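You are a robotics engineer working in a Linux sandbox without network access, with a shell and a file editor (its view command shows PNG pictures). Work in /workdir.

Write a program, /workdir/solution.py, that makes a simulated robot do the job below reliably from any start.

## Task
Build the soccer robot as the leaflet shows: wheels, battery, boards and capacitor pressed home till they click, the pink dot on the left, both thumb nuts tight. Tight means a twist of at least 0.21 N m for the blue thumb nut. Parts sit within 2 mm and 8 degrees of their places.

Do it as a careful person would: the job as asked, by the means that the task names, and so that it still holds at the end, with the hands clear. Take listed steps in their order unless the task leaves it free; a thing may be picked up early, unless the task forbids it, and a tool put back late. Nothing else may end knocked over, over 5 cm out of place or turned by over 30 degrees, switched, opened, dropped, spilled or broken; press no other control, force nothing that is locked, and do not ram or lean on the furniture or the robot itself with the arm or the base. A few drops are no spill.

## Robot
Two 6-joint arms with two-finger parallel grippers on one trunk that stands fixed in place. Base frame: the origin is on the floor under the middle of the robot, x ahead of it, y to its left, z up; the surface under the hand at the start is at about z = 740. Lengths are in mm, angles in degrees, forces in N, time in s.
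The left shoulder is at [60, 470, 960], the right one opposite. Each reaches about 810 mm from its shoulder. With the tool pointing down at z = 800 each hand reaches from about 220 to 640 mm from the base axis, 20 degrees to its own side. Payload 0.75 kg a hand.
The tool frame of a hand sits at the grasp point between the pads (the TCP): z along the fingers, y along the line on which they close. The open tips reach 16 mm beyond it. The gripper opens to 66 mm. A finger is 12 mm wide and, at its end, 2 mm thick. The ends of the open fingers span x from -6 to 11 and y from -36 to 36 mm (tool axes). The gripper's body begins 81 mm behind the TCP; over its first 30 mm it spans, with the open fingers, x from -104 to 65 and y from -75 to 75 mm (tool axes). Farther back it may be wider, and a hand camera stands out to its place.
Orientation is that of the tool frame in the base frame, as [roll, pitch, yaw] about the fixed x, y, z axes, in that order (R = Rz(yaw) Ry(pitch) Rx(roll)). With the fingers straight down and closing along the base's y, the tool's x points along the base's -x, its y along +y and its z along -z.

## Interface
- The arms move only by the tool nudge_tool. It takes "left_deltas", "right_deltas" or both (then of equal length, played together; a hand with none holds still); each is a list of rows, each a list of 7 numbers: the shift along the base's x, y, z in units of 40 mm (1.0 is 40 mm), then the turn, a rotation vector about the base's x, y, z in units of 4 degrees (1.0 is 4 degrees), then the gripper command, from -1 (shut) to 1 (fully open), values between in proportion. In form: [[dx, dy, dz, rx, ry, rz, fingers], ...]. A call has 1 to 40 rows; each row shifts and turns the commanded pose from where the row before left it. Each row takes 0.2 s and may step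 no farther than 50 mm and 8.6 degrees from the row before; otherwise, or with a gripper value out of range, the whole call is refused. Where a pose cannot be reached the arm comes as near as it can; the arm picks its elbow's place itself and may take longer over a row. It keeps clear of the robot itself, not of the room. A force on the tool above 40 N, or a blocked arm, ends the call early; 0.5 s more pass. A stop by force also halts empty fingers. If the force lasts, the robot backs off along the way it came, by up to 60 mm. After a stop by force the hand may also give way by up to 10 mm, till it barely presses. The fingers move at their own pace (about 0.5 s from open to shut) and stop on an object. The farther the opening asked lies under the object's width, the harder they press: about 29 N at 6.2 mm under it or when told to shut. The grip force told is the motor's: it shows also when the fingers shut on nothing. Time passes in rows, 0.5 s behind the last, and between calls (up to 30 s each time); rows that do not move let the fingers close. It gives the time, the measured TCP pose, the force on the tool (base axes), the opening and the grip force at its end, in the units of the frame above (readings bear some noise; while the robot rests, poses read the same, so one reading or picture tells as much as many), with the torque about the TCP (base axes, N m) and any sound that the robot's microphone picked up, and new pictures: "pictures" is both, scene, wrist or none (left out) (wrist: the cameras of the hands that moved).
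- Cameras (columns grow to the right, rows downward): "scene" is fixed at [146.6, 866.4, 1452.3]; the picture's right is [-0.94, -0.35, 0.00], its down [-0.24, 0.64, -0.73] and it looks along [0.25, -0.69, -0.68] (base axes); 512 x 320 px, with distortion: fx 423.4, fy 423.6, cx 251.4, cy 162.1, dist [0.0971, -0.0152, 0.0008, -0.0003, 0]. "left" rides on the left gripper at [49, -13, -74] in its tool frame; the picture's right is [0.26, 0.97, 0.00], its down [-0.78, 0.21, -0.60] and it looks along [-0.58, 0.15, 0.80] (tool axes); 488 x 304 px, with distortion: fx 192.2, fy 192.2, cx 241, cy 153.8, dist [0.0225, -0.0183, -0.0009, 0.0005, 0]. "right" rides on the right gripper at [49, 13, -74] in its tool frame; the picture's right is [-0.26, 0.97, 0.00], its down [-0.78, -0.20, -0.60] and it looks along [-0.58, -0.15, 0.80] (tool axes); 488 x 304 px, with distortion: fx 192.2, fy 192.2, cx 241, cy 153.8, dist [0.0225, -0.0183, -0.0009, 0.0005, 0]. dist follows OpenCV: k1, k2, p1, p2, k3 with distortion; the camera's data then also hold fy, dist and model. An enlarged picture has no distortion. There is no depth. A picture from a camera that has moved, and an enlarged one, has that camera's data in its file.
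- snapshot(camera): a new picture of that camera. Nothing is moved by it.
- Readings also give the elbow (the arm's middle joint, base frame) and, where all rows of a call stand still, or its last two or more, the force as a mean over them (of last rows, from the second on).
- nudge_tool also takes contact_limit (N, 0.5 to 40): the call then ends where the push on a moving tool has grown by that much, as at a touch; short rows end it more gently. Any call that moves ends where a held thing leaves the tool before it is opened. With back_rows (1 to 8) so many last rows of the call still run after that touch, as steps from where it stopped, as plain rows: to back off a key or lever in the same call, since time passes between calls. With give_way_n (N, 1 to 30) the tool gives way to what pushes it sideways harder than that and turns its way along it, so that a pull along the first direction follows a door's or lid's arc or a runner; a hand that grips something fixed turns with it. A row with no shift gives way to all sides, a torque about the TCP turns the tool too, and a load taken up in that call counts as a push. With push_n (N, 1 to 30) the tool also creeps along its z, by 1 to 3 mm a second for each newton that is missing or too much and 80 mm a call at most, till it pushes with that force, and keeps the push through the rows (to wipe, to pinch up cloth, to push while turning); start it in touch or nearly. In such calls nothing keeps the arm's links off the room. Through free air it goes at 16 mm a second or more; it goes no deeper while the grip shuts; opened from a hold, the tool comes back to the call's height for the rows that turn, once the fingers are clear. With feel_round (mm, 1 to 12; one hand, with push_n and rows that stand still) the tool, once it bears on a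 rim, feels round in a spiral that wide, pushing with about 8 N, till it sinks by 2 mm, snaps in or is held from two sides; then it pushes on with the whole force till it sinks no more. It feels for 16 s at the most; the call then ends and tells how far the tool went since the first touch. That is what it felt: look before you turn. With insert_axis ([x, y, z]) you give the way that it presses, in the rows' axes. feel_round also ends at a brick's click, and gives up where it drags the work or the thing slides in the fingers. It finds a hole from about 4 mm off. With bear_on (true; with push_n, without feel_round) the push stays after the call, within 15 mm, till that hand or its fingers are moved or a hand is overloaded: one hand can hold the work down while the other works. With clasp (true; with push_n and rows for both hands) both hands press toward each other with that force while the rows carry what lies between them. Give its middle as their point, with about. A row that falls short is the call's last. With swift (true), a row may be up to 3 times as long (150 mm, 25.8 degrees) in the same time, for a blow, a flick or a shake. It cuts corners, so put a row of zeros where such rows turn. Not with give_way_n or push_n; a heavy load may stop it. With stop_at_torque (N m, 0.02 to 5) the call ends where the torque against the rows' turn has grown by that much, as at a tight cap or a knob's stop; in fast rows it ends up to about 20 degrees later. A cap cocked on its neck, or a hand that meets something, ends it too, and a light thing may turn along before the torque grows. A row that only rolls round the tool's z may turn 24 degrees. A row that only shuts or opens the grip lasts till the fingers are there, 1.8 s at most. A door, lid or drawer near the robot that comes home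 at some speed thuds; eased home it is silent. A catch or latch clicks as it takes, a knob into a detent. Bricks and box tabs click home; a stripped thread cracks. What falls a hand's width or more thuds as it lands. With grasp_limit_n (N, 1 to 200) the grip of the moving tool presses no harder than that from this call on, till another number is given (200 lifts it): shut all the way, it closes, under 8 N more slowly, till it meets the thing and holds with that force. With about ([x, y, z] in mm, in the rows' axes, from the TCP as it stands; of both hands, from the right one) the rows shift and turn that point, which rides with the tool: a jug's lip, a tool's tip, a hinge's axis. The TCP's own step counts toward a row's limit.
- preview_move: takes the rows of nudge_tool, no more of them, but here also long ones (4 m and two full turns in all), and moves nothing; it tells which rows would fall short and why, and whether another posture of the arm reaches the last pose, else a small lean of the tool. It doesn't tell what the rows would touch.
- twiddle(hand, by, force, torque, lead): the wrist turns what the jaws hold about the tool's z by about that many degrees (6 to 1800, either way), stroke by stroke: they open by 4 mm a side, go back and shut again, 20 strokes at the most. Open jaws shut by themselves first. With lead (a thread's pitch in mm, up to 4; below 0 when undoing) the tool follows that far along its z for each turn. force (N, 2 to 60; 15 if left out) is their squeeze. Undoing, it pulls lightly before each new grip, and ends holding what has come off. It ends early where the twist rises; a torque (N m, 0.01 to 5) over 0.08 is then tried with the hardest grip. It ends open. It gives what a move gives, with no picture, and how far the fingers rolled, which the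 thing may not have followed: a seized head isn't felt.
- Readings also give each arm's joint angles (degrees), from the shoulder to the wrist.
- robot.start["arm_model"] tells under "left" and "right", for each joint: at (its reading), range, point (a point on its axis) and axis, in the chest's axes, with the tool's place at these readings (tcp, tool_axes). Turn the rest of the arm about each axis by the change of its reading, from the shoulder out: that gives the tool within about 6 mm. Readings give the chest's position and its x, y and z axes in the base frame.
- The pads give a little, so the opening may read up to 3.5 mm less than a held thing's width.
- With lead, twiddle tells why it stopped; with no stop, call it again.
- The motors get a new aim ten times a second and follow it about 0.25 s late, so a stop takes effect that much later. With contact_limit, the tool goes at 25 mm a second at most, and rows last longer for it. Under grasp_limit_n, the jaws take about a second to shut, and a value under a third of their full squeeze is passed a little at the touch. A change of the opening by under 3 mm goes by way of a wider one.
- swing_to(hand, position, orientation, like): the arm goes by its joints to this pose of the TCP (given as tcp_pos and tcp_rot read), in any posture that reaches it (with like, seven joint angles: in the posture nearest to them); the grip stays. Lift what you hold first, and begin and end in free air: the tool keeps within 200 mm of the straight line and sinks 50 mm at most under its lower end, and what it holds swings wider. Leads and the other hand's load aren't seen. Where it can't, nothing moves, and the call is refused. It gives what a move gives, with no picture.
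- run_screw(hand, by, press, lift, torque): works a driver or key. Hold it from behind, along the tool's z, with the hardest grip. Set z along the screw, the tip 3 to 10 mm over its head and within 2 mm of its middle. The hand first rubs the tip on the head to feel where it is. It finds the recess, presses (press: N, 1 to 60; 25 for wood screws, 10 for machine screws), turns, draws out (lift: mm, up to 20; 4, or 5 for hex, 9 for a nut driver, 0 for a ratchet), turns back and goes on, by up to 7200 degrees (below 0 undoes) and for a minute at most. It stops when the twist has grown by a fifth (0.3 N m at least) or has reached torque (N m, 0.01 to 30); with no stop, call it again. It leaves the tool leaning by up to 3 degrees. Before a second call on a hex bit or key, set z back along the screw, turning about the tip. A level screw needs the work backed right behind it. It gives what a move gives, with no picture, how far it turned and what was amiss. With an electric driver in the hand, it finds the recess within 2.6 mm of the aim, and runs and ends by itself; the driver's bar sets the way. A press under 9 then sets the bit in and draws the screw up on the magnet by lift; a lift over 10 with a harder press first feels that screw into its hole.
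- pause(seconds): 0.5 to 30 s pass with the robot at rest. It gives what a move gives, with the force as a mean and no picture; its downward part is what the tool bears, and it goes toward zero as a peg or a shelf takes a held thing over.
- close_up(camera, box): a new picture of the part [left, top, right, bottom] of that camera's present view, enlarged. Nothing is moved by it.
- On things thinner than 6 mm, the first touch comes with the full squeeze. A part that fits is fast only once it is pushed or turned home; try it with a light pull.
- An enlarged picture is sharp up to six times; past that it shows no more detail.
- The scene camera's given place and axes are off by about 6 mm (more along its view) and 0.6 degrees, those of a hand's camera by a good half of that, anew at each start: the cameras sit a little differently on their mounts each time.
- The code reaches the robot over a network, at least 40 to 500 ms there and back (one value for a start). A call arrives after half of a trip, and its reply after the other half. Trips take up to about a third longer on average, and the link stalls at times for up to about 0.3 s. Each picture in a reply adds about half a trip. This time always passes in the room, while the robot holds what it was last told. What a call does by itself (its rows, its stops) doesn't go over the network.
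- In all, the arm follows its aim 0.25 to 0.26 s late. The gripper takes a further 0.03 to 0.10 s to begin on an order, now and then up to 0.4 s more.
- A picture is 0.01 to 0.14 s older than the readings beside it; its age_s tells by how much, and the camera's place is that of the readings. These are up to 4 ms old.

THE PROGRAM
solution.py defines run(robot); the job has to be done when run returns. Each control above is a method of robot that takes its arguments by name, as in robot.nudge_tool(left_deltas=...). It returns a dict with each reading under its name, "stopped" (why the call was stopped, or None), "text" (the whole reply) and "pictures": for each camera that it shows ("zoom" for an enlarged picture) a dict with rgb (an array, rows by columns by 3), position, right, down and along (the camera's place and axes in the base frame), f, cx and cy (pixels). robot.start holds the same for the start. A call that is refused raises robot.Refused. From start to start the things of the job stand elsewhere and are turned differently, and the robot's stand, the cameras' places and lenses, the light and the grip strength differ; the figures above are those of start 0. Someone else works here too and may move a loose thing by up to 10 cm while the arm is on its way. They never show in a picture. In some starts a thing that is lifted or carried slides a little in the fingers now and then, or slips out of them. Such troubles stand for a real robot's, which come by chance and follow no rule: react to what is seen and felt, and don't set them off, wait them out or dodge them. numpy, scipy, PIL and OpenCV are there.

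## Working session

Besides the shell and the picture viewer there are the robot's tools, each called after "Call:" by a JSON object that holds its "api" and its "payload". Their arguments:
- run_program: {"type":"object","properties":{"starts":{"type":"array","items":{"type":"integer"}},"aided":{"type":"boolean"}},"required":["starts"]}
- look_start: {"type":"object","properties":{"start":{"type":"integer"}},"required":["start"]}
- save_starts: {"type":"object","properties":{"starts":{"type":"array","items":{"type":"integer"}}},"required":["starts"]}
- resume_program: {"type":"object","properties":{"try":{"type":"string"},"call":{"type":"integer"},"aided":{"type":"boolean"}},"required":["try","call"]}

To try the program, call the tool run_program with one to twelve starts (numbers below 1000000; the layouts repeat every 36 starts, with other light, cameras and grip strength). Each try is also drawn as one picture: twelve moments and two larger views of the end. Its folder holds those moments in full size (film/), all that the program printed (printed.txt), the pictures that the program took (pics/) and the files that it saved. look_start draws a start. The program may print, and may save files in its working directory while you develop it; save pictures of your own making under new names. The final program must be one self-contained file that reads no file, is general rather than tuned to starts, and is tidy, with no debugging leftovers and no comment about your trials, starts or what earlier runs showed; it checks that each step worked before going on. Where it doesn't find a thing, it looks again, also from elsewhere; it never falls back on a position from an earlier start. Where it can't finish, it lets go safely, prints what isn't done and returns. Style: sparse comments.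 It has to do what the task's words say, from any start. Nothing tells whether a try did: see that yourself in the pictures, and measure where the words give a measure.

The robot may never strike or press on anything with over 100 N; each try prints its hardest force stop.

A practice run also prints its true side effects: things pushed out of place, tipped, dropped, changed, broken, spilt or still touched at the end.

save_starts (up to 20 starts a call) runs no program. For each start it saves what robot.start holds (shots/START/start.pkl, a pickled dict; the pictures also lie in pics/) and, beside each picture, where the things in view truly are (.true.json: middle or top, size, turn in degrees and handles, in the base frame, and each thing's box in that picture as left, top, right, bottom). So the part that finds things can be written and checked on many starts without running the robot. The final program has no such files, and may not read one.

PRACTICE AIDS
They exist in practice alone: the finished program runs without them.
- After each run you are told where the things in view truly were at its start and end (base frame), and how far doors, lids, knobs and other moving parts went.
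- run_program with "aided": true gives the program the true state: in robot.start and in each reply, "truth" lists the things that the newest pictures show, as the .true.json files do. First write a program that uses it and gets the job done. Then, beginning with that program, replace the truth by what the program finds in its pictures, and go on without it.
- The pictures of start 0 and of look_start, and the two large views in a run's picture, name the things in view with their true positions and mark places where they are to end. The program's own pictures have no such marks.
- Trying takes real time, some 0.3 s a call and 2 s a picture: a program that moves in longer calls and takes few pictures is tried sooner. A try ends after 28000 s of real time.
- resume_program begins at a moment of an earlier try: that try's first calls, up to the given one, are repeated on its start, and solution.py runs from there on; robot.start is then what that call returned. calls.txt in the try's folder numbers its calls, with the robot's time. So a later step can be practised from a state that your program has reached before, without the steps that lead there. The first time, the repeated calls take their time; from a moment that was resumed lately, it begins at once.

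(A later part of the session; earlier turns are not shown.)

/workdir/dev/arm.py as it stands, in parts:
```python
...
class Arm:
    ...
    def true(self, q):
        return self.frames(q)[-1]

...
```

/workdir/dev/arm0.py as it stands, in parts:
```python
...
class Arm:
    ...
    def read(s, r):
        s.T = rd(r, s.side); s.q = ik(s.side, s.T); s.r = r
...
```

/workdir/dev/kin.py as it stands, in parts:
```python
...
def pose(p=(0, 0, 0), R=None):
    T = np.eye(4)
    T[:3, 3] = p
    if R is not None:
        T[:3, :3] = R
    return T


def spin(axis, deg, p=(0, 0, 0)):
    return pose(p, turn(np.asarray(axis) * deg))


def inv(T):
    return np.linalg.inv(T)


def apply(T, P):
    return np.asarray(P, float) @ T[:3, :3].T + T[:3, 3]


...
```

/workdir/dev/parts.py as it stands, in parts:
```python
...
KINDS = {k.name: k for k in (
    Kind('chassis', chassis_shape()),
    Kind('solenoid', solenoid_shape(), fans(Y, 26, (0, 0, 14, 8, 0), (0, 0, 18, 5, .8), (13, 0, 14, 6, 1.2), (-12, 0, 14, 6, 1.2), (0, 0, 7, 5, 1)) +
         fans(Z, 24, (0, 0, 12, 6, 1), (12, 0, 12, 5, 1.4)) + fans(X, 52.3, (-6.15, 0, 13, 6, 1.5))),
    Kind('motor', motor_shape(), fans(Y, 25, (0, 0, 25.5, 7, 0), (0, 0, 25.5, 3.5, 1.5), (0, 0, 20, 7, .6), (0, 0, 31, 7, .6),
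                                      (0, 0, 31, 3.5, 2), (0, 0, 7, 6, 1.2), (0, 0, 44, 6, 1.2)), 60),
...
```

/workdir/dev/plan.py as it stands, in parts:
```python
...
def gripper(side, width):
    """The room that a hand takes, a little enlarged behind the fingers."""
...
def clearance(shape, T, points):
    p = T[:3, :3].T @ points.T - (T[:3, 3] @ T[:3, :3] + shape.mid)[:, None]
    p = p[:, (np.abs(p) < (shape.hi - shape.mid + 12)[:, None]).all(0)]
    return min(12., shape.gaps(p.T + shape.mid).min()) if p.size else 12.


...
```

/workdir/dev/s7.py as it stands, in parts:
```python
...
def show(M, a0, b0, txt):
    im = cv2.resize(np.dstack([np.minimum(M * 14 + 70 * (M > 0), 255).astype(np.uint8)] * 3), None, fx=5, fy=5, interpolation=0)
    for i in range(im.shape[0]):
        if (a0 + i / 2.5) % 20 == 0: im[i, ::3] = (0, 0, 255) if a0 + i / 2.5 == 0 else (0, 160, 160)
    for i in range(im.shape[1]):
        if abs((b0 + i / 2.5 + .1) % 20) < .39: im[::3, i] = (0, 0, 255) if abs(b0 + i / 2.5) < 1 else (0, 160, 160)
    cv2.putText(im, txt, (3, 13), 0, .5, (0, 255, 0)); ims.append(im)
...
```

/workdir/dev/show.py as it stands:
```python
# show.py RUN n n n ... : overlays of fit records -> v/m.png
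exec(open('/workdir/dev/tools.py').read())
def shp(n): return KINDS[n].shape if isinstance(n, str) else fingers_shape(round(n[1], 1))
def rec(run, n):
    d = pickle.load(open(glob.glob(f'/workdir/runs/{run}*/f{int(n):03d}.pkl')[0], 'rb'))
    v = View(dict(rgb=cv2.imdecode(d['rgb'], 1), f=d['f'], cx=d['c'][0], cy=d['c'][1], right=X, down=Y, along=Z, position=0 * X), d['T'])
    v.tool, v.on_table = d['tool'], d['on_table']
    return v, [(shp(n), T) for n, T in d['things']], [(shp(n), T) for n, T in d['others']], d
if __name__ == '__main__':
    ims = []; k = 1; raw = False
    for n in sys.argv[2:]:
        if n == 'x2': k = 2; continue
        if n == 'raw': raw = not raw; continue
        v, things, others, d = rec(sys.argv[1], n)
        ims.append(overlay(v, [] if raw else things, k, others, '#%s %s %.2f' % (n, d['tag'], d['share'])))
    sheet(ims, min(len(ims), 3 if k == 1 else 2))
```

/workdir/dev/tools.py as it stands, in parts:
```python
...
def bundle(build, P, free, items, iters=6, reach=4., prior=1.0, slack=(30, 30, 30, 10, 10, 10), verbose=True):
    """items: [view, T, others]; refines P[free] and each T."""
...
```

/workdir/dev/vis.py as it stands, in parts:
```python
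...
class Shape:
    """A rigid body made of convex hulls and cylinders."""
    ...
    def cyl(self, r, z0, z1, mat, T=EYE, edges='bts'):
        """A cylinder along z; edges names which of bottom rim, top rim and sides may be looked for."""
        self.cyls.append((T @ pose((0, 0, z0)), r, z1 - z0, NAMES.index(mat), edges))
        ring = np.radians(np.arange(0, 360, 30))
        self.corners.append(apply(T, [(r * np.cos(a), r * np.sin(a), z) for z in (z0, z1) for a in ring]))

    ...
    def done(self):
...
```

View /workdir/v/m.png

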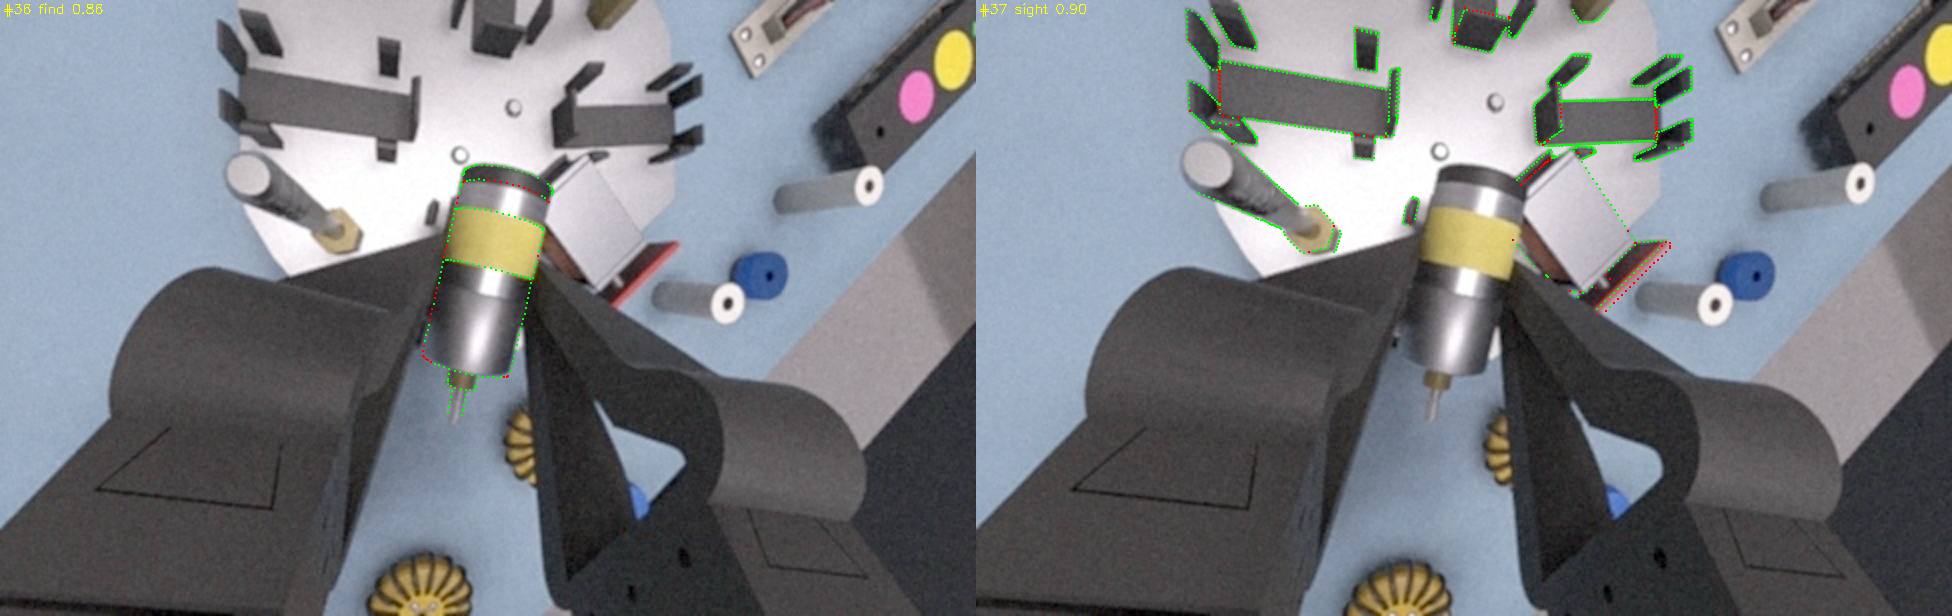

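```bash
cd /workdir && cat > dev/x.py <<'E'
exec(open('/workdir/dev/show.py').read().split("if __name__")[0])
import collections
S=collections.defaultdict(set)
for f in glob.glob('shots/*/pics/*.true.json')+glob.glob('shots/*/*.true.json'):
    d=json.load(open(f))
    for t in (d if isinstance(d,list) else d.get('things',d.get('truth',[]))):
        if 'size' in t and t.get('tilt',0)<2: S[t['name']].add(tuple(t['size']))
for k,v in S.items(): print(k,sorted(v)[:3])
def motor(P):
    s = Shape(); p = type('p', (), P)
    s.cyl(p.r0, 0, p.z1, 'black'); s.cyl(p.r1, p.z1, p.z2, 'steel', edges='s'); s.cyl(p.r1 + .05, p.z2, p.z3, 'yellow'); s.cyl(p.r1, p.z3, p.z4, 'steel', edges='s')
    s.cyl(p.r2, p.z4, p.z5, 'steel', edges='ts'); s.cyl(p.rb, p.z5, p.z6, 'brass'); s.cyl(p.rs, p.z6, p.z7, 'steel', edges='st')
    return s.done()
P=dict(r0=12.2, z1=3.5, r1=12.3, z2=10.7, z3=24, z4=31, r2=12.5, z5=50.6, rb=3.8, z6=57, rs=2, z7=67.5)
items=[]
for run in ('017_start0','021_start0'):
  for f in sorted(glob.glob(f'runs/{run}/f*.pkl')):
    v,th,oth,d=rec(run,f[-7:-4])
    if th[0][0] is KINDS['motor'].shape and d['share']>.6 and len(th)==1 and not (run[:3]=='021' and int(f[-7:-4])>30): items.append([v,th[0][1],oth,(1,1,1,1,1,1)])
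print(len(items))
for k in range(2): bundle(motor,P,[k for k in P if k not in ('r2','z4')],items,iters=4,reach=3,prior=1)
v,th,oth,d=rec('021_start0',37)
C=th[0][1]
for dz in (0,-8,-14,-25):
    G=pose((0,0,dz))@v.tool
    print(dz,[round(clearance(gripper('left',24),G,apply(T,KINDS[n].points)),1) for n,T in (('chassis',C),('solenoid',th[1][1]))])
v,th,oth,d=rec('021_start0',36); print(inv(C@spin(Z,125))@th[0][1])
E
./py dev/x.py
```

```text
gear motor [(25.0, 25.0, 68.0)]
kicker solenoid [(52.0, 52.0, 24.0)]
green circuit deck [(164.0, 148.0, 20.0)]
black marker bar [(164.0, 44.0, 8.0)]
white spacer [(18.0, 18.0, 40.0)]
yellow robot wheel [(56.0, 56.0, 16.0)]
orange battery [(75.0, 32.0, 26.0)]
red driver board [(48.0, 8.0, 48.0)]
blue control board [(36.0, 8.0, 48.0)]
black capacitor [(22.0, 22.0, 45.0)]
40
share 0.857 r0=12.25 z1=4.13 r1=12.31 z2=10.36 z3=23.79 z5=49.80 rb=3.99 z6=56.93 rs=2.01 z7=67.03
share 0.855 r0=12.25 z1=4.14 r1=12.32 z2=10.35 z3=23.76 z5=49.57 rb=4.00 z6=56.92 rs=2.01 z7=66.89
0 [np.float32(1.3), 12.0]
-8 [np.float32(1.5), np.float32(11.6)]
-14 [np.float32(1.4), np.float32(11.8)]
-25 [np.float32(0.5), np.float32(11.7)]
[[ 0.    0.    1.   28.91]
 [-0.31  0.95 -0.    1.18]
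 [-0.95 -0.31  0.   43.27]
 [ 0.    0.    0.    1.  ]]
```

```bash
cd /workdir && ls && ls dev runs && wc -l dev/*.py && cat mk py
```

```text
__pycache__
dev
mk
pics
py
runs
shots
solution.py
start0
v
dev:
a2.py
a3.py
arm.py
arm0.py
b1.py
base.py
c1.py
c2.py
c3.py
c4.py
c5.py
feas.py
feas2.py
job.py
kin.py
lay.py
m_chassis.py
m_deck.py
m_parts.py
m_wheel.py
mont.py
parts.py
plan.py
rect.py
s1.py
s2.py
s3.py
s4.py
s5.py
s6.py
s7.py
s8.py
show.py
stub.py
t1.py
t2.py
t3.py
t4.py
t5.py
t6.py
t7.py
t8.py
tools.py
trace.py
truth.py
vis.py
x.py

runs:
002_start1
003_start0
004_start0
005_start0
006_start0
007_start0
008_start0
008_start13
009_start0
009_start1
009_start2
009_start3
010_start1
011_start0
012_start0
013_start0
014_start0
015_start0
016_start0
017_start0
018_start0
019_start0
020_start0
021_start0
     5 dev/a2.py
    12 dev/a3.py
   233 dev/arm.py
    50 dev/arm0.py
    48 dev/b1.py
    59 dev/base.py
    27 dev/c1.py
    19 dev/c2.py
    22 dev/c3.py
    25 dev/c4.py
    20 dev/c5.py
    30 dev/feas.py
    10 dev/feas2.py
   336 dev/job.py
    92 dev/kin.py
    14 dev/lay.py
    36 dev/m_chassis.py
    47 dev/m_deck.py
    91 dev/m_parts.py
    23 dev/m_wheel.py
    17 dev/mont.py
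   256 dev/parts.py
   380 dev/plan.py
    17 dev/rect.py
    11 dev/s1.py
     9 dev/s2.py
     6 dev/s3.py
    19 dev/s4.py
    38 dev/s5.py
    17 dev/s6.py
    26 dev/s7.py
     5 dev/s8.py
    16 dev/show.py
    12 dev/stub.py
    35 dev/t1.py
    18 dev/t2.py
    27 dev/t3.py
    45 dev/t4.py
    42 dev/t5.py
    38 dev/t6.py
    10 dev/t7.py
    22 dev/t8.py
    66 dev/tools.py
    55 dev/trace.py
    10 dev/truth.py
   363 dev/vis.py
    27 dev/x.py
  2786 total
#!/bin/bash
cd /workdir/dev; cat kin.py vis.py parts.py arm.py plan.py $(ls find.py 2>/dev/null) job.py trace.py "$@" > ../solution.py; python3 -m py_compile ../solution.py
#!/bin/bash
export OMP_NUM_THREADS=1 OPENBLAS_NUM_THREADS=1; exec python3 "$@"
```

```bash
cd /workdir && cat dev/kin.py dev/vis.py
```

```text
from collections import namedtuple
from functools import lru_cache

import numpy as np
import cv2
from scipy.spatial import ConvexHull, cKDTree
from scipy.spatial.transform import Rotation as Rot

X, Y, Z = np.eye(3)
DOWN = np.diag([-1., 1., -1.])


class Trouble(Exception):
    """A step did not go as planned."""


def unit(v):
    v = np.asarray(v, float)
    return v / np.maximum(np.linalg.norm(v, axis=-1, keepdims=True), 1e-9)


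def turn(vec):
    """Rotation matrix of a rotation vector in degrees."""
    return cv2.Rodrigues(np.radians(np.asarray(vec, float)))[0]


def rotvec(R):
    return Rot.from_matrix(R[..., :3, :3]).as_rotvec(degrees=True)


def pose(p=(0, 0, 0), R=None):
    T = np.eye(4)
    T[:3, 3] = p
    if R is not None:
        T[:3, :3] = R
    return T


def spin(axis, deg, p=(0, 0, 0)):
    return pose(p, turn(np.asarray(axis) * deg))


def inv(T):
    return np.linalg.inv(T)


def apply(T, P):
    return np.asarray(P, float) @ T[:3, :3].T + T[:3, 3]


SHOULDER = {'left': np.array([60, 470, 960.]), 'right': np.array([60, -470, 960.])}
SIGNS = {'left': np.array([-1, 1, 1, -1, 1, -1.]), 'right': np.ones(6)}
UPPER, FORE, HAND = np.array([60, 0, 300.]), 300., 199.8
AXES = np.array([Z, Y, Y, Z, Y, Z])
LINKS = np.array([0 * Z, UPPER, FORE * Z, 0 * Z, 0 * Z, HAND * Z])


def chain(side, q):
    """Joint origins, joint axes and tool pose for the six joint angles."""
    R, p, points, axes = np.eye(3), SHOULDER[side], [], []
    for a, axis, link in zip(q, AXES, LINKS):
        points.append(p)
        axes.append(R @ axis)
        R = R @ turn(axis * a)
        p = p + R @ link
    return np.array(points), np.array(axes), pose(p, R)


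def fk(side, q):
    return chain(side, q)[2]


def jacobian(side, q):
    """Tool shift (mm) and turn (degrees) for one degree of each joint."""
    points, axes, T = chain(side, q)
    return np.vstack([np.radians(np.cross(axes, T[:3, 3] - points)).T, axes.T])


def ik(side, T):
    """Joint angles for one tool pose or a stack of them; NaN where out of reach."""
    w = T[..., :3, 3] - HAND * T[..., :3, 2] - SHOULDER[side]
    upper, crook = np.linalg.norm(UPPER), np.arctan2(UPPER[0], UPPER[2])
    head = np.arctan2(w[..., 1], w[..., 0])
    c = ((w ** 2).sum(-1) - upper ** 2 - FORE ** 2) / (2 * upper * FORE)
    bend = np.arccos(np.where(np.abs(c) <= 1, c, np.nan))
    lift = np.arctan2(np.hypot(w[..., 0], w[..., 1]), w[..., 2]) - np.arctan2(FORE * np.sin(bend), upper + FORE * c)
    ch, sh, cp, sp = np.cos(head), np.sin(head), np.cos(lift + bend), np.sin(lift + bend)
    fore = np.stack([np.stack([ch * cp, sh * cp, -sp], -1), np.stack([-sh, ch, 0 * ch], -1),
                     np.stack([ch * sp, sh * sp, cp], -1)], -2)
    M = fore @ T[..., :3, :3]
    return np.degrees(np.stack([head, lift - crook, bend + crook, np.arctan2(M[..., 1, 2], M[..., 0, 2]),
                                np.arccos(np.clip(M[..., 2, 2], -1, 1)), np.arctan2(M[..., 2, 1], -M[..., 2, 0])], -1))


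# ---------------------------------------------------------------- shapes and pictures

# Colour of each material, and how far that colour can be trusted (metal mirrors its surroundings).
MATERIALS = {
    'table': (105, 125, 155, 1), 'black': (32, 30, 33, 1), 'mat': (58, 55, 60, 1), 'plate': (150, 143, 153, 1),
    'brass': (120, 98, 50, 1), 'steel': (115, 115, 125, 0), 'green': (42, 92, 66, 1), 'yellow': (190, 150, 35, 1),
    'red': (140, 42, 48, 1), 'blue': (35, 75, 160, 1), 'orange': (195, 85, 35, 1), 'white': (185, 178, 180, 1),
    'pink': (215, 90, 165, 1), 'lime': (55, 165, 75, 1), 'beige': (145, 135, 132, 1), 'hole': (28, 28, 32, 1),
    'grey': (140, 135, 145, 1), 'any': (105, 115, 130, 0), 'finger': (25, 25, 27, 1)}
NAMES = list(MATERIALS)
COLOURS = np.array([MATERIALS[n] for n in NAMES], float)
EYE = np.eye(4)


def thin(P, gap):
    return P[np.unique(np.round(P / gap).astype(np.int64) @ (1, 10 ** 4, 10 ** 8), return_index=True)[1]]


class Shape:
    """A rigid body made of convex hulls and cylinders."""

    def __init__(self):
        self.hulls, self.segs, self.cyls, self.corners = [], [], [], []

    def hull(self, points, mat, T=EYE, edges=True):
        points = apply(T, points)
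        h = ConvexHull(points)
        eq = h.equations
        planes = eq[np.unique(np.round(eq, 4) + 0., axis=0, return_index=True)[1]]
        self.hulls.append((np.resize(planes, (max(8, len(planes)), 4)), NAMES.index(mat)))
        self.corners.append(points)
        found = {tuple(sorted(np.delete(h.simplices[i], k))) for i in range(len(eq)) for k in range(3)
                 if eq[i, :3] @ eq[h.neighbors[i, k], :3] < 0.93}
        if edges:
            self.segs += [points[list(e)] for e in sorted(found)]

    def prism(self, outline, z0, z1, mat, T=EYE, edges=True):
        self.hull([(x, y, z) for z in (z0, z1) for x, y in outline], mat, T, edges)

    def box(self, x0, x1, y0, y1, z0, z1, mat, T=EYE, edges=True):
        self.prism([(x0, y0), (x1, y0), (x1, y1), (x0, y1)], z0, z1, mat, T, edges)

    def cyl(self, r, z0, z1, mat, T=EYE, edges='bts'):
        """A cylinder along z; edges names which of bottom rim, top rim and sides may be looked for."""
        self.cyls.append((T @ pose((0, 0, z0)), r, z1 - z0, NAMES.index(mat), edges))
        ring = np.radians(np.arange(0, 360, 30))
        self.corners.append(apply(T, [(r * np.cos(a), r * np.sin(a), z) for z in (z0, z1) for a in ring]))

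    def dot(self, r, x, y, z, mat, T=EYE):
        self.cyl(r, z - 0.05, z + 0.05, mat, T @ pose((x, y, 0)), 't')

    def done(self):
        self.groups = [(np.array([p for p, _ in self.hulls if len(p) == n], np.float32), np.array([m for p, m in self.hulls if len(p) == n]))
                       for n in {len(p) for p, _ in self.hulls}]
        if self.cyls:
            T, r, h, materials = (np.array([c[k] for c in self.cyls]) for k in range(4))
            self.drums = T, r[:, None].astype(np.float32), h[:, None].astype(np.float32), materials
        self.segs = np.array(self.segs).reshape(-1, 2, 3)
        self.tips = points = np.vstack(self.corners)
        self.lo, self.hi = points.min(0), points.max(0)
        self.mid = (self.lo + self.hi) / 2
        self.radius = np.linalg.norm(points - self.mid, axis=1).max()
        return self

    def cast(self, eye, rays):
        """Distance, material and normal of the first surface along each unit ray."""
        n = len(rays)
        depth, mat, normal = np.full(n, np.inf), np.zeros(n, int), np.zeros((n, 3))
        to = self.mid - eye
        near = np.flatnonzero(to @ to - np.maximum(rays @ to, 0) ** 2 <= self.radius ** 2)
        if not len(near):
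            return depth, mat, normal
        D = rays[near]
        best, m, nor = depth[near], mat[near], normal[near]
        for planes, materials in self.groups:
            den = (planes.reshape(-1, 4)[:, :3] @ D.T.astype(np.float32)).reshape(*planes.shape[:2], -1)
            den[np.abs(den) < 1e-7] = 1e-7
            t = -(planes[..., :3] @ eye + planes[..., 3]).astype(np.float32)[..., None] / den
            entry = np.where(den < 0, t, -np.inf)
            t_in = entry.max(1)
            t_in[(t_in > np.where(den > 0, t, np.inf).min(1)) | (t_in < 0)] = np.inf
            hit = np.flatnonzero(t_in.min(0) < best)
            k = t_in[:, hit].argmin(0)
            best[hit], m[hit], nor[hit] = t_in[k, hit], materials[k], planes[k, entry[k, :, hit].argmax(1), :3]
        if self.cyls:
            T, r, h, materials = self.drums
            o = np.einsum('nij,ni->jn', T[:, :3, :3], eye - T[:, :3, 3]).astype(np.float32)[..., None]
            d = (T[:, :3, :3].transpose(2, 0, 1) @ D.T).astype(np.float32)
            a, b = d[0] ** 2 + d[1] ** 2 + 1e-12, d[0] * o[0] + d[1] * o[1]
            disc = a * r * r - (d[0] * o[1] - d[1] * o[0]) ** 2
            root = np.sqrt(np.maximum(disc, 0))
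            dz = np.where(np.abs(d[2]) < 1e-9, 1e-9, d[2])
            za, zb = -o[2] / dz, (h - o[2]) / dz
            side, cap = (-b - root) / a, np.minimum(za, zb)
            t = np.maximum(side, cap)
            t[(disc <= 0) | (t <= 0) | (t >= np.minimum((root - b) / a, np.maximum(za, zb)))] = np.inf
            hit = np.flatnonzero(t.min(0) < best)
            k = t[:, hit].argmin(0)
            best[hit], m[hit] = t[k, hit], materials[k]
            radial = (o[:, k, 0] + d[:, k, hit] * t[k, hit]).T * (1, 1, 0) / r[k]
            local = np.where((side > cap)[k, hit, None], radial, -np.sign(dz[k, hit, None]) * Z)
            nor[hit] = np.einsum('nij,nj->ni', T[k, :3, :3], local)
        depth[near], mat[near], normal[near] = best, m, nor
        return depth, mat * np.isfinite(depth), normal

    def surface(self, gap):
        """Points all over the outside, about gap apart."""
        grid = np.mgrid[-self.radius:self.radius:gap * 0.7, -self.radius:self.radius:gap * 0.7].reshape(2, -1).T
        points = [self.outline(self.mid + 500, gap)[0]]
        for R in (turn(v) for v in (0 * X, 180 * X, 80 * X, -80 * X, 80 * Y, -80 * Y)):
            eye = self.mid + 2000 * R[:, 2]
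            rays = unit(self.mid + grid @ R[:, :2].T - eye)
            depth = self.cast(eye, rays)[0]
            points.append(eye + (rays * np.minimum(depth, 1e4)[:, None])[np.isfinite(depth)])
        return thin(np.vstack(points), gap)

    def gaps(self, P):
        """Roughly the distance of each point from the hulls; below zero inside."""
        P = np.vstack([P.T, np.ones(len(P))]).astype(np.float32)
        return np.min([(planes.reshape(-1, 4) @ P).reshape(*planes.shape[:2], -1).max(1).min(0) for planes, _ in self.groups], 0)

    def outline(self, eye, gap, counts=None):
        """Points and tangents on all edges and cylinder flanks, about gap apart."""
        segs, rims = [self.segs], []
        for T, r, h, _, edges in self.cyls:
            rims += [(T, r, z) for z, e in ((0, 'b'), (h, 't')) if e in edges]
            if 's' in edges:
                o = (eye - T[:3, 3]) @ T[:3, :3]
                half = np.arccos(min(1, r / max(np.hypot(o[0], o[1]), 1e-6)))
                for a in np.arctan2(o[1], o[0]) + np.array([half, -half]):
                    segs.append(apply(T, [(r * np.cos(a), r * np.sin(a), z) for z in (0, h)])[None])
        segs = np.concatenate(segs)
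        span = segs[:, 1] - segs[:, 0]
        if counts is None:
            counts = (np.round(np.linalg.norm(span, axis=1) / gap).astype(int),
                      [max(8, int(2 * np.pi * r / gap)) for _, r, _ in rims])
        k = np.repeat(np.arange(len(segs)), counts[0])
        along = (np.arange(len(k)) - (np.cumsum(counts[0]) - counts[0])[k] + .5) / counts[0][k]
        points, tangents = [segs[k, 0] + span[k] * along[:, None]], [unit(span[k])]
        for (T, r, z), n in zip(rims, counts[1]):
            a = np.arange(n) * 2 * np.pi / n
            points.append(apply(T, np.c_[r * np.cos(a), r * np.sin(a), z + 0 * a]))
            tangents.append(np.c_[-np.sin(a), np.cos(a), 0 * a] @ T[:3, :3].T)
        return np.vstack(points), np.vstack(tangents), counts


class View:
    """An undistorted picture and the pose of its camera."""

    def __init__(self, pic, T=None):
        self.f, self.c = float(pic['f']), np.array([pic['cx'], pic['cy']], float)
        rgb = np.ascontiguousarray(pic['rgb'])
        if pic.get('dist') is not None:
            K = np.array([[self.f, 0, self.c[0]], [0, self.f, self.c[1]], [0, 0, 1]])
            maps = cv2.initUndistortRectifyMap(K, np.asarray(pic['dist'], float), None, K, rgb.shape[1::-1], cv2.CV_32FC1)
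            rgb = cv2.remap(rgb, *maps, cv2.INTER_CUBIC, borderMode=cv2.BORDER_REPLICATE)
        self.rgb = rgb
        self.size = np.array(rgb.shape[1::-1])
        u, _, v = np.linalg.svd(np.array([pic['right'], pic['down'], pic['along']], float).T)
        self.read = pose(pic['position'], u @ v)
        self.T = self.read if T is None else T
        self.blurs, self.on_table = {}, True

    def smooth(self, sigma):
        if sigma not in self.blurs:
            self.blurs[sigma] = cv2.GaussianBlur(self.rgb.astype(np.float32), (0, 0), sigma)
        return self.blurs[sigma]

    def at(self, uv, sigma):
        flat = np.asarray(uv, np.float32).reshape(len(uv), -1, 2)
        got = cv2.remap(self.smooth(sigma), flat[..., 0], flat[..., 1], cv2.INTER_LINEAR, borderMode=cv2.BORDER_REPLICATE)
        return got.reshape(*np.shape(uv)[:-1], 3)

    def project(self, P):
        p = (np.asarray(P, float) - self.T[:3, 3]) @ self.T[:3, :3]
        return p[..., :2] / np.maximum(p[..., 2:], 1) * self.f + self.c

    def rays(self, uv):
        xy = (np.asarray(uv, float) - self.c) / self.f
        return unit(np.concatenate([xy, np.ones_like(xy[..., :1])], -1)) @ self.T[:3, :3].T

    def inside(self, uv, margin=3):
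        return ((uv >= margin) & (uv <= self.size - 1 - margin)).all(-1)


def render(view, things, uv):
    """Depth, material, normal and index of the thing seen at each pixel."""
    rays, eye = view.rays(uv), view.T[:3, 3]
    depth, mat, who = np.full(len(uv), np.inf), np.zeros(len(uv), int), np.full(len(uv), -1)
    normal = np.tile(Z, (len(uv), 1))
    for i, (shape, T) in enumerate(things):
        d, m, n = shape.cast((eye - T[:3, 3]) @ T[:3, :3], rays @ T[:3, :3])
        k = d < depth
        depth[k], mat[k], normal[k], who[k] = d[k], m[k], n[k] @ T[:3, :3].T, i
    mat[(who < 0) & ((rays[:, 2] > -0.25) | (not view.on_table))] = NAMES.index('any')
    return depth, mat, normal, who


def shade(mat, normal):
    return COLOURS[mat, :3] * (0.72 + 0.28 * normal[:, 2:])


class Edges:
    """The edge points of a shape that a view should show, with the colour step expected across each."""

    def __init__(self, view, shape, T, others=(), gap=4., most=900):
        self.view = view
        eye = apply(inv(T), view.T[:3, 3])
        pixel = max(np.linalg.norm(eye - shape.mid) - shape.radius / 3, 40) / view.f
        P, tangent, self.counts = shape.outline(eye, gap * pixel)
        W = apply(T, P)
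        uv = view.project(W)
        run = view.project(W + 0.2 * tangent @ T[:3, :3].T) - uv
        keep = np.flatnonzero(view.inside(uv) & (np.linalg.norm(run, axis=1) > 0.05 / pixel))
        if len(keep) > 3 * most:
            keep = keep[np.linspace(0, len(keep) - 1, 3 * most).astype(int)]
        across = unit(run[keep]) @ np.array([[0, 1], [-1, 0]])
        depth, mat, normal, who = (a.reshape(2, len(keep), *a.shape[1:]) for a in render(
            view, [(shape, T), *others], np.vstack([uv[keep] - 1.2 * across, uv[keep] + 1.2 * across])))
        far = np.linalg.norm(W[keep] - view.T[:3, 3], axis=1)
        facing = np.abs((normal * unit(W[keep] - view.T[:3, 3])).sum(-1))
        hidden = ((far - depth) * np.maximum(facing, 0.15) > 0.5 + 3.5 * pixel).any(0)
        step = shade(mat[1], normal[1]) - shade(mat[0], normal[0])
        sure = COLOURS[mat, 3].min(0) > 0
        same = mat[0] == mat[1]
        crease = same & ((normal[0] * normal[1]).sum(1) < 0.8)
        size = np.linalg.norm(step, axis=1)
        seen = ~hidden & (who == 0).any(0) & (~same | crease) & (~sure | (size > 13))
        seen &= ~(same & ~sure)
        pick = np.flatnonzero(seen)
        self.index, self.P, self.tangent = keep[pick], P[keep[pick]], tangent[keep[pick]]
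        self.step = unit(step[pick]) * (sure & ~same)[pick, None]
        self.weight = np.where(same[pick], 0.4, np.where(sure[pick], 1., 0.6))

    def within(self, T):
        self.P, self.tangent = apply(T, self.P), self.tangent @ T[:3, :3].T
        return self

    def place(self, T):
        W = apply(T, self.P)
        uv = self.view.project(W)
        return W, uv, unit(self.view.project(W + 0.2 * self.tangent @ T[:3, :3].T) - uv) @ np.array([[0, 1], [-1, 0]])

    def strength(self, before, after):
        """How much a colour step looks like the expected one, from 0 to 1."""
        g = (after - before) / np.sqrt((after + before).mean(-1, keepdims=True) / 200 + 0.1)
        step = self.step.reshape(len(g), *[1] * (g.ndim - 2), 3)
        size = np.linalg.norm(g, axis=-1)
        s = np.where(step.any(-1), np.maximum(1.4 * (g * step).sum(-1) - 0.4 * size, 0), 0.8 * size)
        return s / (s + 14), s

    def search(self, T, reach, sigma):
        """Offset (pixels) and quality of the best matching step across each edge point."""
        W, uv, across = self.place(T)
        stride = max(0.5, sigma / 2)
        n = int(np.ceil(reach / stride)) + 1
        lag = max(1, round(sigma / stride))
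        s = np.arange(-n - lag, n + lag + 1) * stride
        line = self.view.at(uv[:, None] + s[:, None] * across[:, None], sigma)
        quality, raw = self.strength(line[:, :-2 * lag], line[:, 2 * lag:])
        s = s[lag + 1:-lag - 1]
        a, b, c = raw[:, :-2], raw[:, 1:-1], raw[:, 2:]
        score = quality[:, 1:-1] * ((b >= a) & (b > c)) * np.exp(-0.7 * (s / reach) ** 2)
        i, k = np.arange(len(uv)), score.argmax(1)
        a, b, c = a[i, k], b[i, k], c[i, k]
        offset = s[k] + stride * np.clip(0.5 * (a - c) / np.minimum(a - 2 * b + c, -1e-6), -.5, .5)
        quality = np.where((score[i, k] > 0) & (b > 4), quality[i, k + 1], 0)
        return W, uv, across, offset, quality * self.view.inside(uv + offset[:, None] * across, 2)

    def shift(self, T, reach):
        """The picture shift within reach that lays the edges best, and its score."""
        if len(self.P) < 8:
            return np.zeros(2), 0.
        _, uv, across = self.place(T)
        stride = max(1, round(reach / 9))
        sigma = max(1., 0.8 * stride)
        grid = np.mgrid[-reach:reach + .1:stride, -reach:reach + .1:stride].reshape(2, -1).T
        spots = uv[:, None] + grid
        quality, _ = self.strength(*(self.view.at(spots + k * sigma * across[:, None], sigma) for k in (-1, 1)))
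        score = self.weight @ (quality * self.view.inside(spots, 0)) / self.weight.sum()
        best = np.argmax(score * (1 - 0.1 * (grid ** 2).sum(1) / reach ** 2))
        return grid[best], score[best]


def nudged(T, delta, centre):
    """T shifted by delta[:3] and turned by delta[3:] degrees about centre."""
    R = turn(delta[3:])
    return pose(centre + delta[:3] - R @ centre, R) @ T


def edge_rows(view, W, across, centre):
    """Pixels that each edge point moves across its edge per mm and per degree of the shape."""
    p = (W - view.T[:3, 3]) @ view.T[:3, :3]
    g = np.c_[across, -(across * p[:, :2]).sum(1) / p[:, 2]] * (view.f / p[:, 2:]) @ view.T[:3, :3].T
    return np.c_[g, np.radians(np.cross(W - centre, g))]


def spread(slack, T=EYE):
    """Covariance of a pose that may be off by slack (mm, degrees) along the axes of T."""
    R = np.kron(np.eye(2), T[:3, :3])
    return R @ np.diag(np.square(slack)) @ R.T


def fit(views, shape, T, others=(), slack=(10, 10, 10, 5, 5, 5), reach=6., hunt=0., riders=()):
    """Lay the edges of a shape and of its riders on the pictures. slack is the spread of the guess T, reach how far
    edges are looked for and hunt how far the whole is first slid (mm). Gives pose, share of edges found, covariance."""
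    prior = np.linalg.inv(slack if np.ndim(slack) == 2 else spread(slack))
    guess = T
    scale = [v.f / np.linalg.norm(apply(T, shape.mid) - v.T[:3, 3]) for v in views]
    if hunt:
        view, centre = views[0], apply(T, shape.mid)
        e = Edges(view, shape, T, others, gap=max(4., shape.radius * scale[0] / 14), most=150)
        uv = view.project(centre)
        a, b = view.rays(np.array([uv, uv + e.shift(T, hunt * scale[0])[0]]))
        T = pose((b - a) * np.linalg.norm(centre - view.T[:3, 3])) @ T
    px = [max(2., reach * k) for k in scale]
    stages = int(np.ceil(np.log(max(px) / 2) / np.log(1.7))) + 2
    share, H = 0., prior
    for stage in range(stages):
        if stage in (0, 2, stages - 1):
            bodies = [(shape, T), *((s, T @ offset) for s, offset in riders)]
            edges = [Edges(v, *body, [*bodies[:k], *bodies[k + 1:], *others]).within(inv(T) @ body[1])
                     for v in views for k, body in enumerate(bodies)]
        found = []
        for e in edges:
            r = max(2., px[views.index(e.view)] / 1.7 ** stage)
            if len(e.P):
                _, uv, across, offset, quality = e.search(T, r, 1. if r < 7 else 2.)
                found.append((e, uv + offset[:, None] * across, across, quality, r))
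        if sum(len(f[1]) for f in found) < 12:
            return T, 0., np.linalg.inv(prior)
        for inner in range(4):
            centre = apply(T, shape.mid)
            off = np.r_[centre - apply(guess, shape.mid), rotvec(T[:3, :3] @ guess[:3, :3].T)]
            H, g, hits, total = prior.copy(), -prior @ off, 0, 0
            for e, goal, across, quality, r in found:
                W = apply(T, e.P)
                miss = ((goal - e.view.project(W)) * across).sum(1)
                width = max(0.6, r * 0.5 / 1.4 ** inner)
                w = e.weight * quality / (1 + (miss / width) ** 2) ** 2 / (3 * width ** 2)
                J = edge_rows(e.view, W, across, centre)
                H, g = H + J.T @ (J * w[:, None]), g + J.T @ (w * miss)
                hits += (e.weight * (quality > 0.25) * (np.abs(miss) < 1.3)).sum()
                total += e.weight.sum()
            T = nudged(T, np.linalg.solve(H, g), centre)
        share = hits / total
    return T, share, np.linalg.inv(H)


def locate(view, shape, T, others, slack, hunt, riders=(), spins=(0,), good=0.72):
    """Like fit, but where the edges do not lie well it looks farther round, and at other turns about the shape's z."""
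    cov = slack if np.ndim(slack) == 2 else spread(slack)
    reach = float(np.clip(1.3 * np.sqrt(np.diag(cov)[:3].max()), 2, 6))
    best = T, 0., cov
    for far, a in [(0, 0), *((hunt, a) for a in spins)]:
        found = fit([view], shape, T @ spin(Z, a), others, cov * (1 + 3 * (far > 0)), reach, far, riders)
        if found[1] > best[1] + 0.03:
            best = found
        if best[1] > good:
            break
    return best
```

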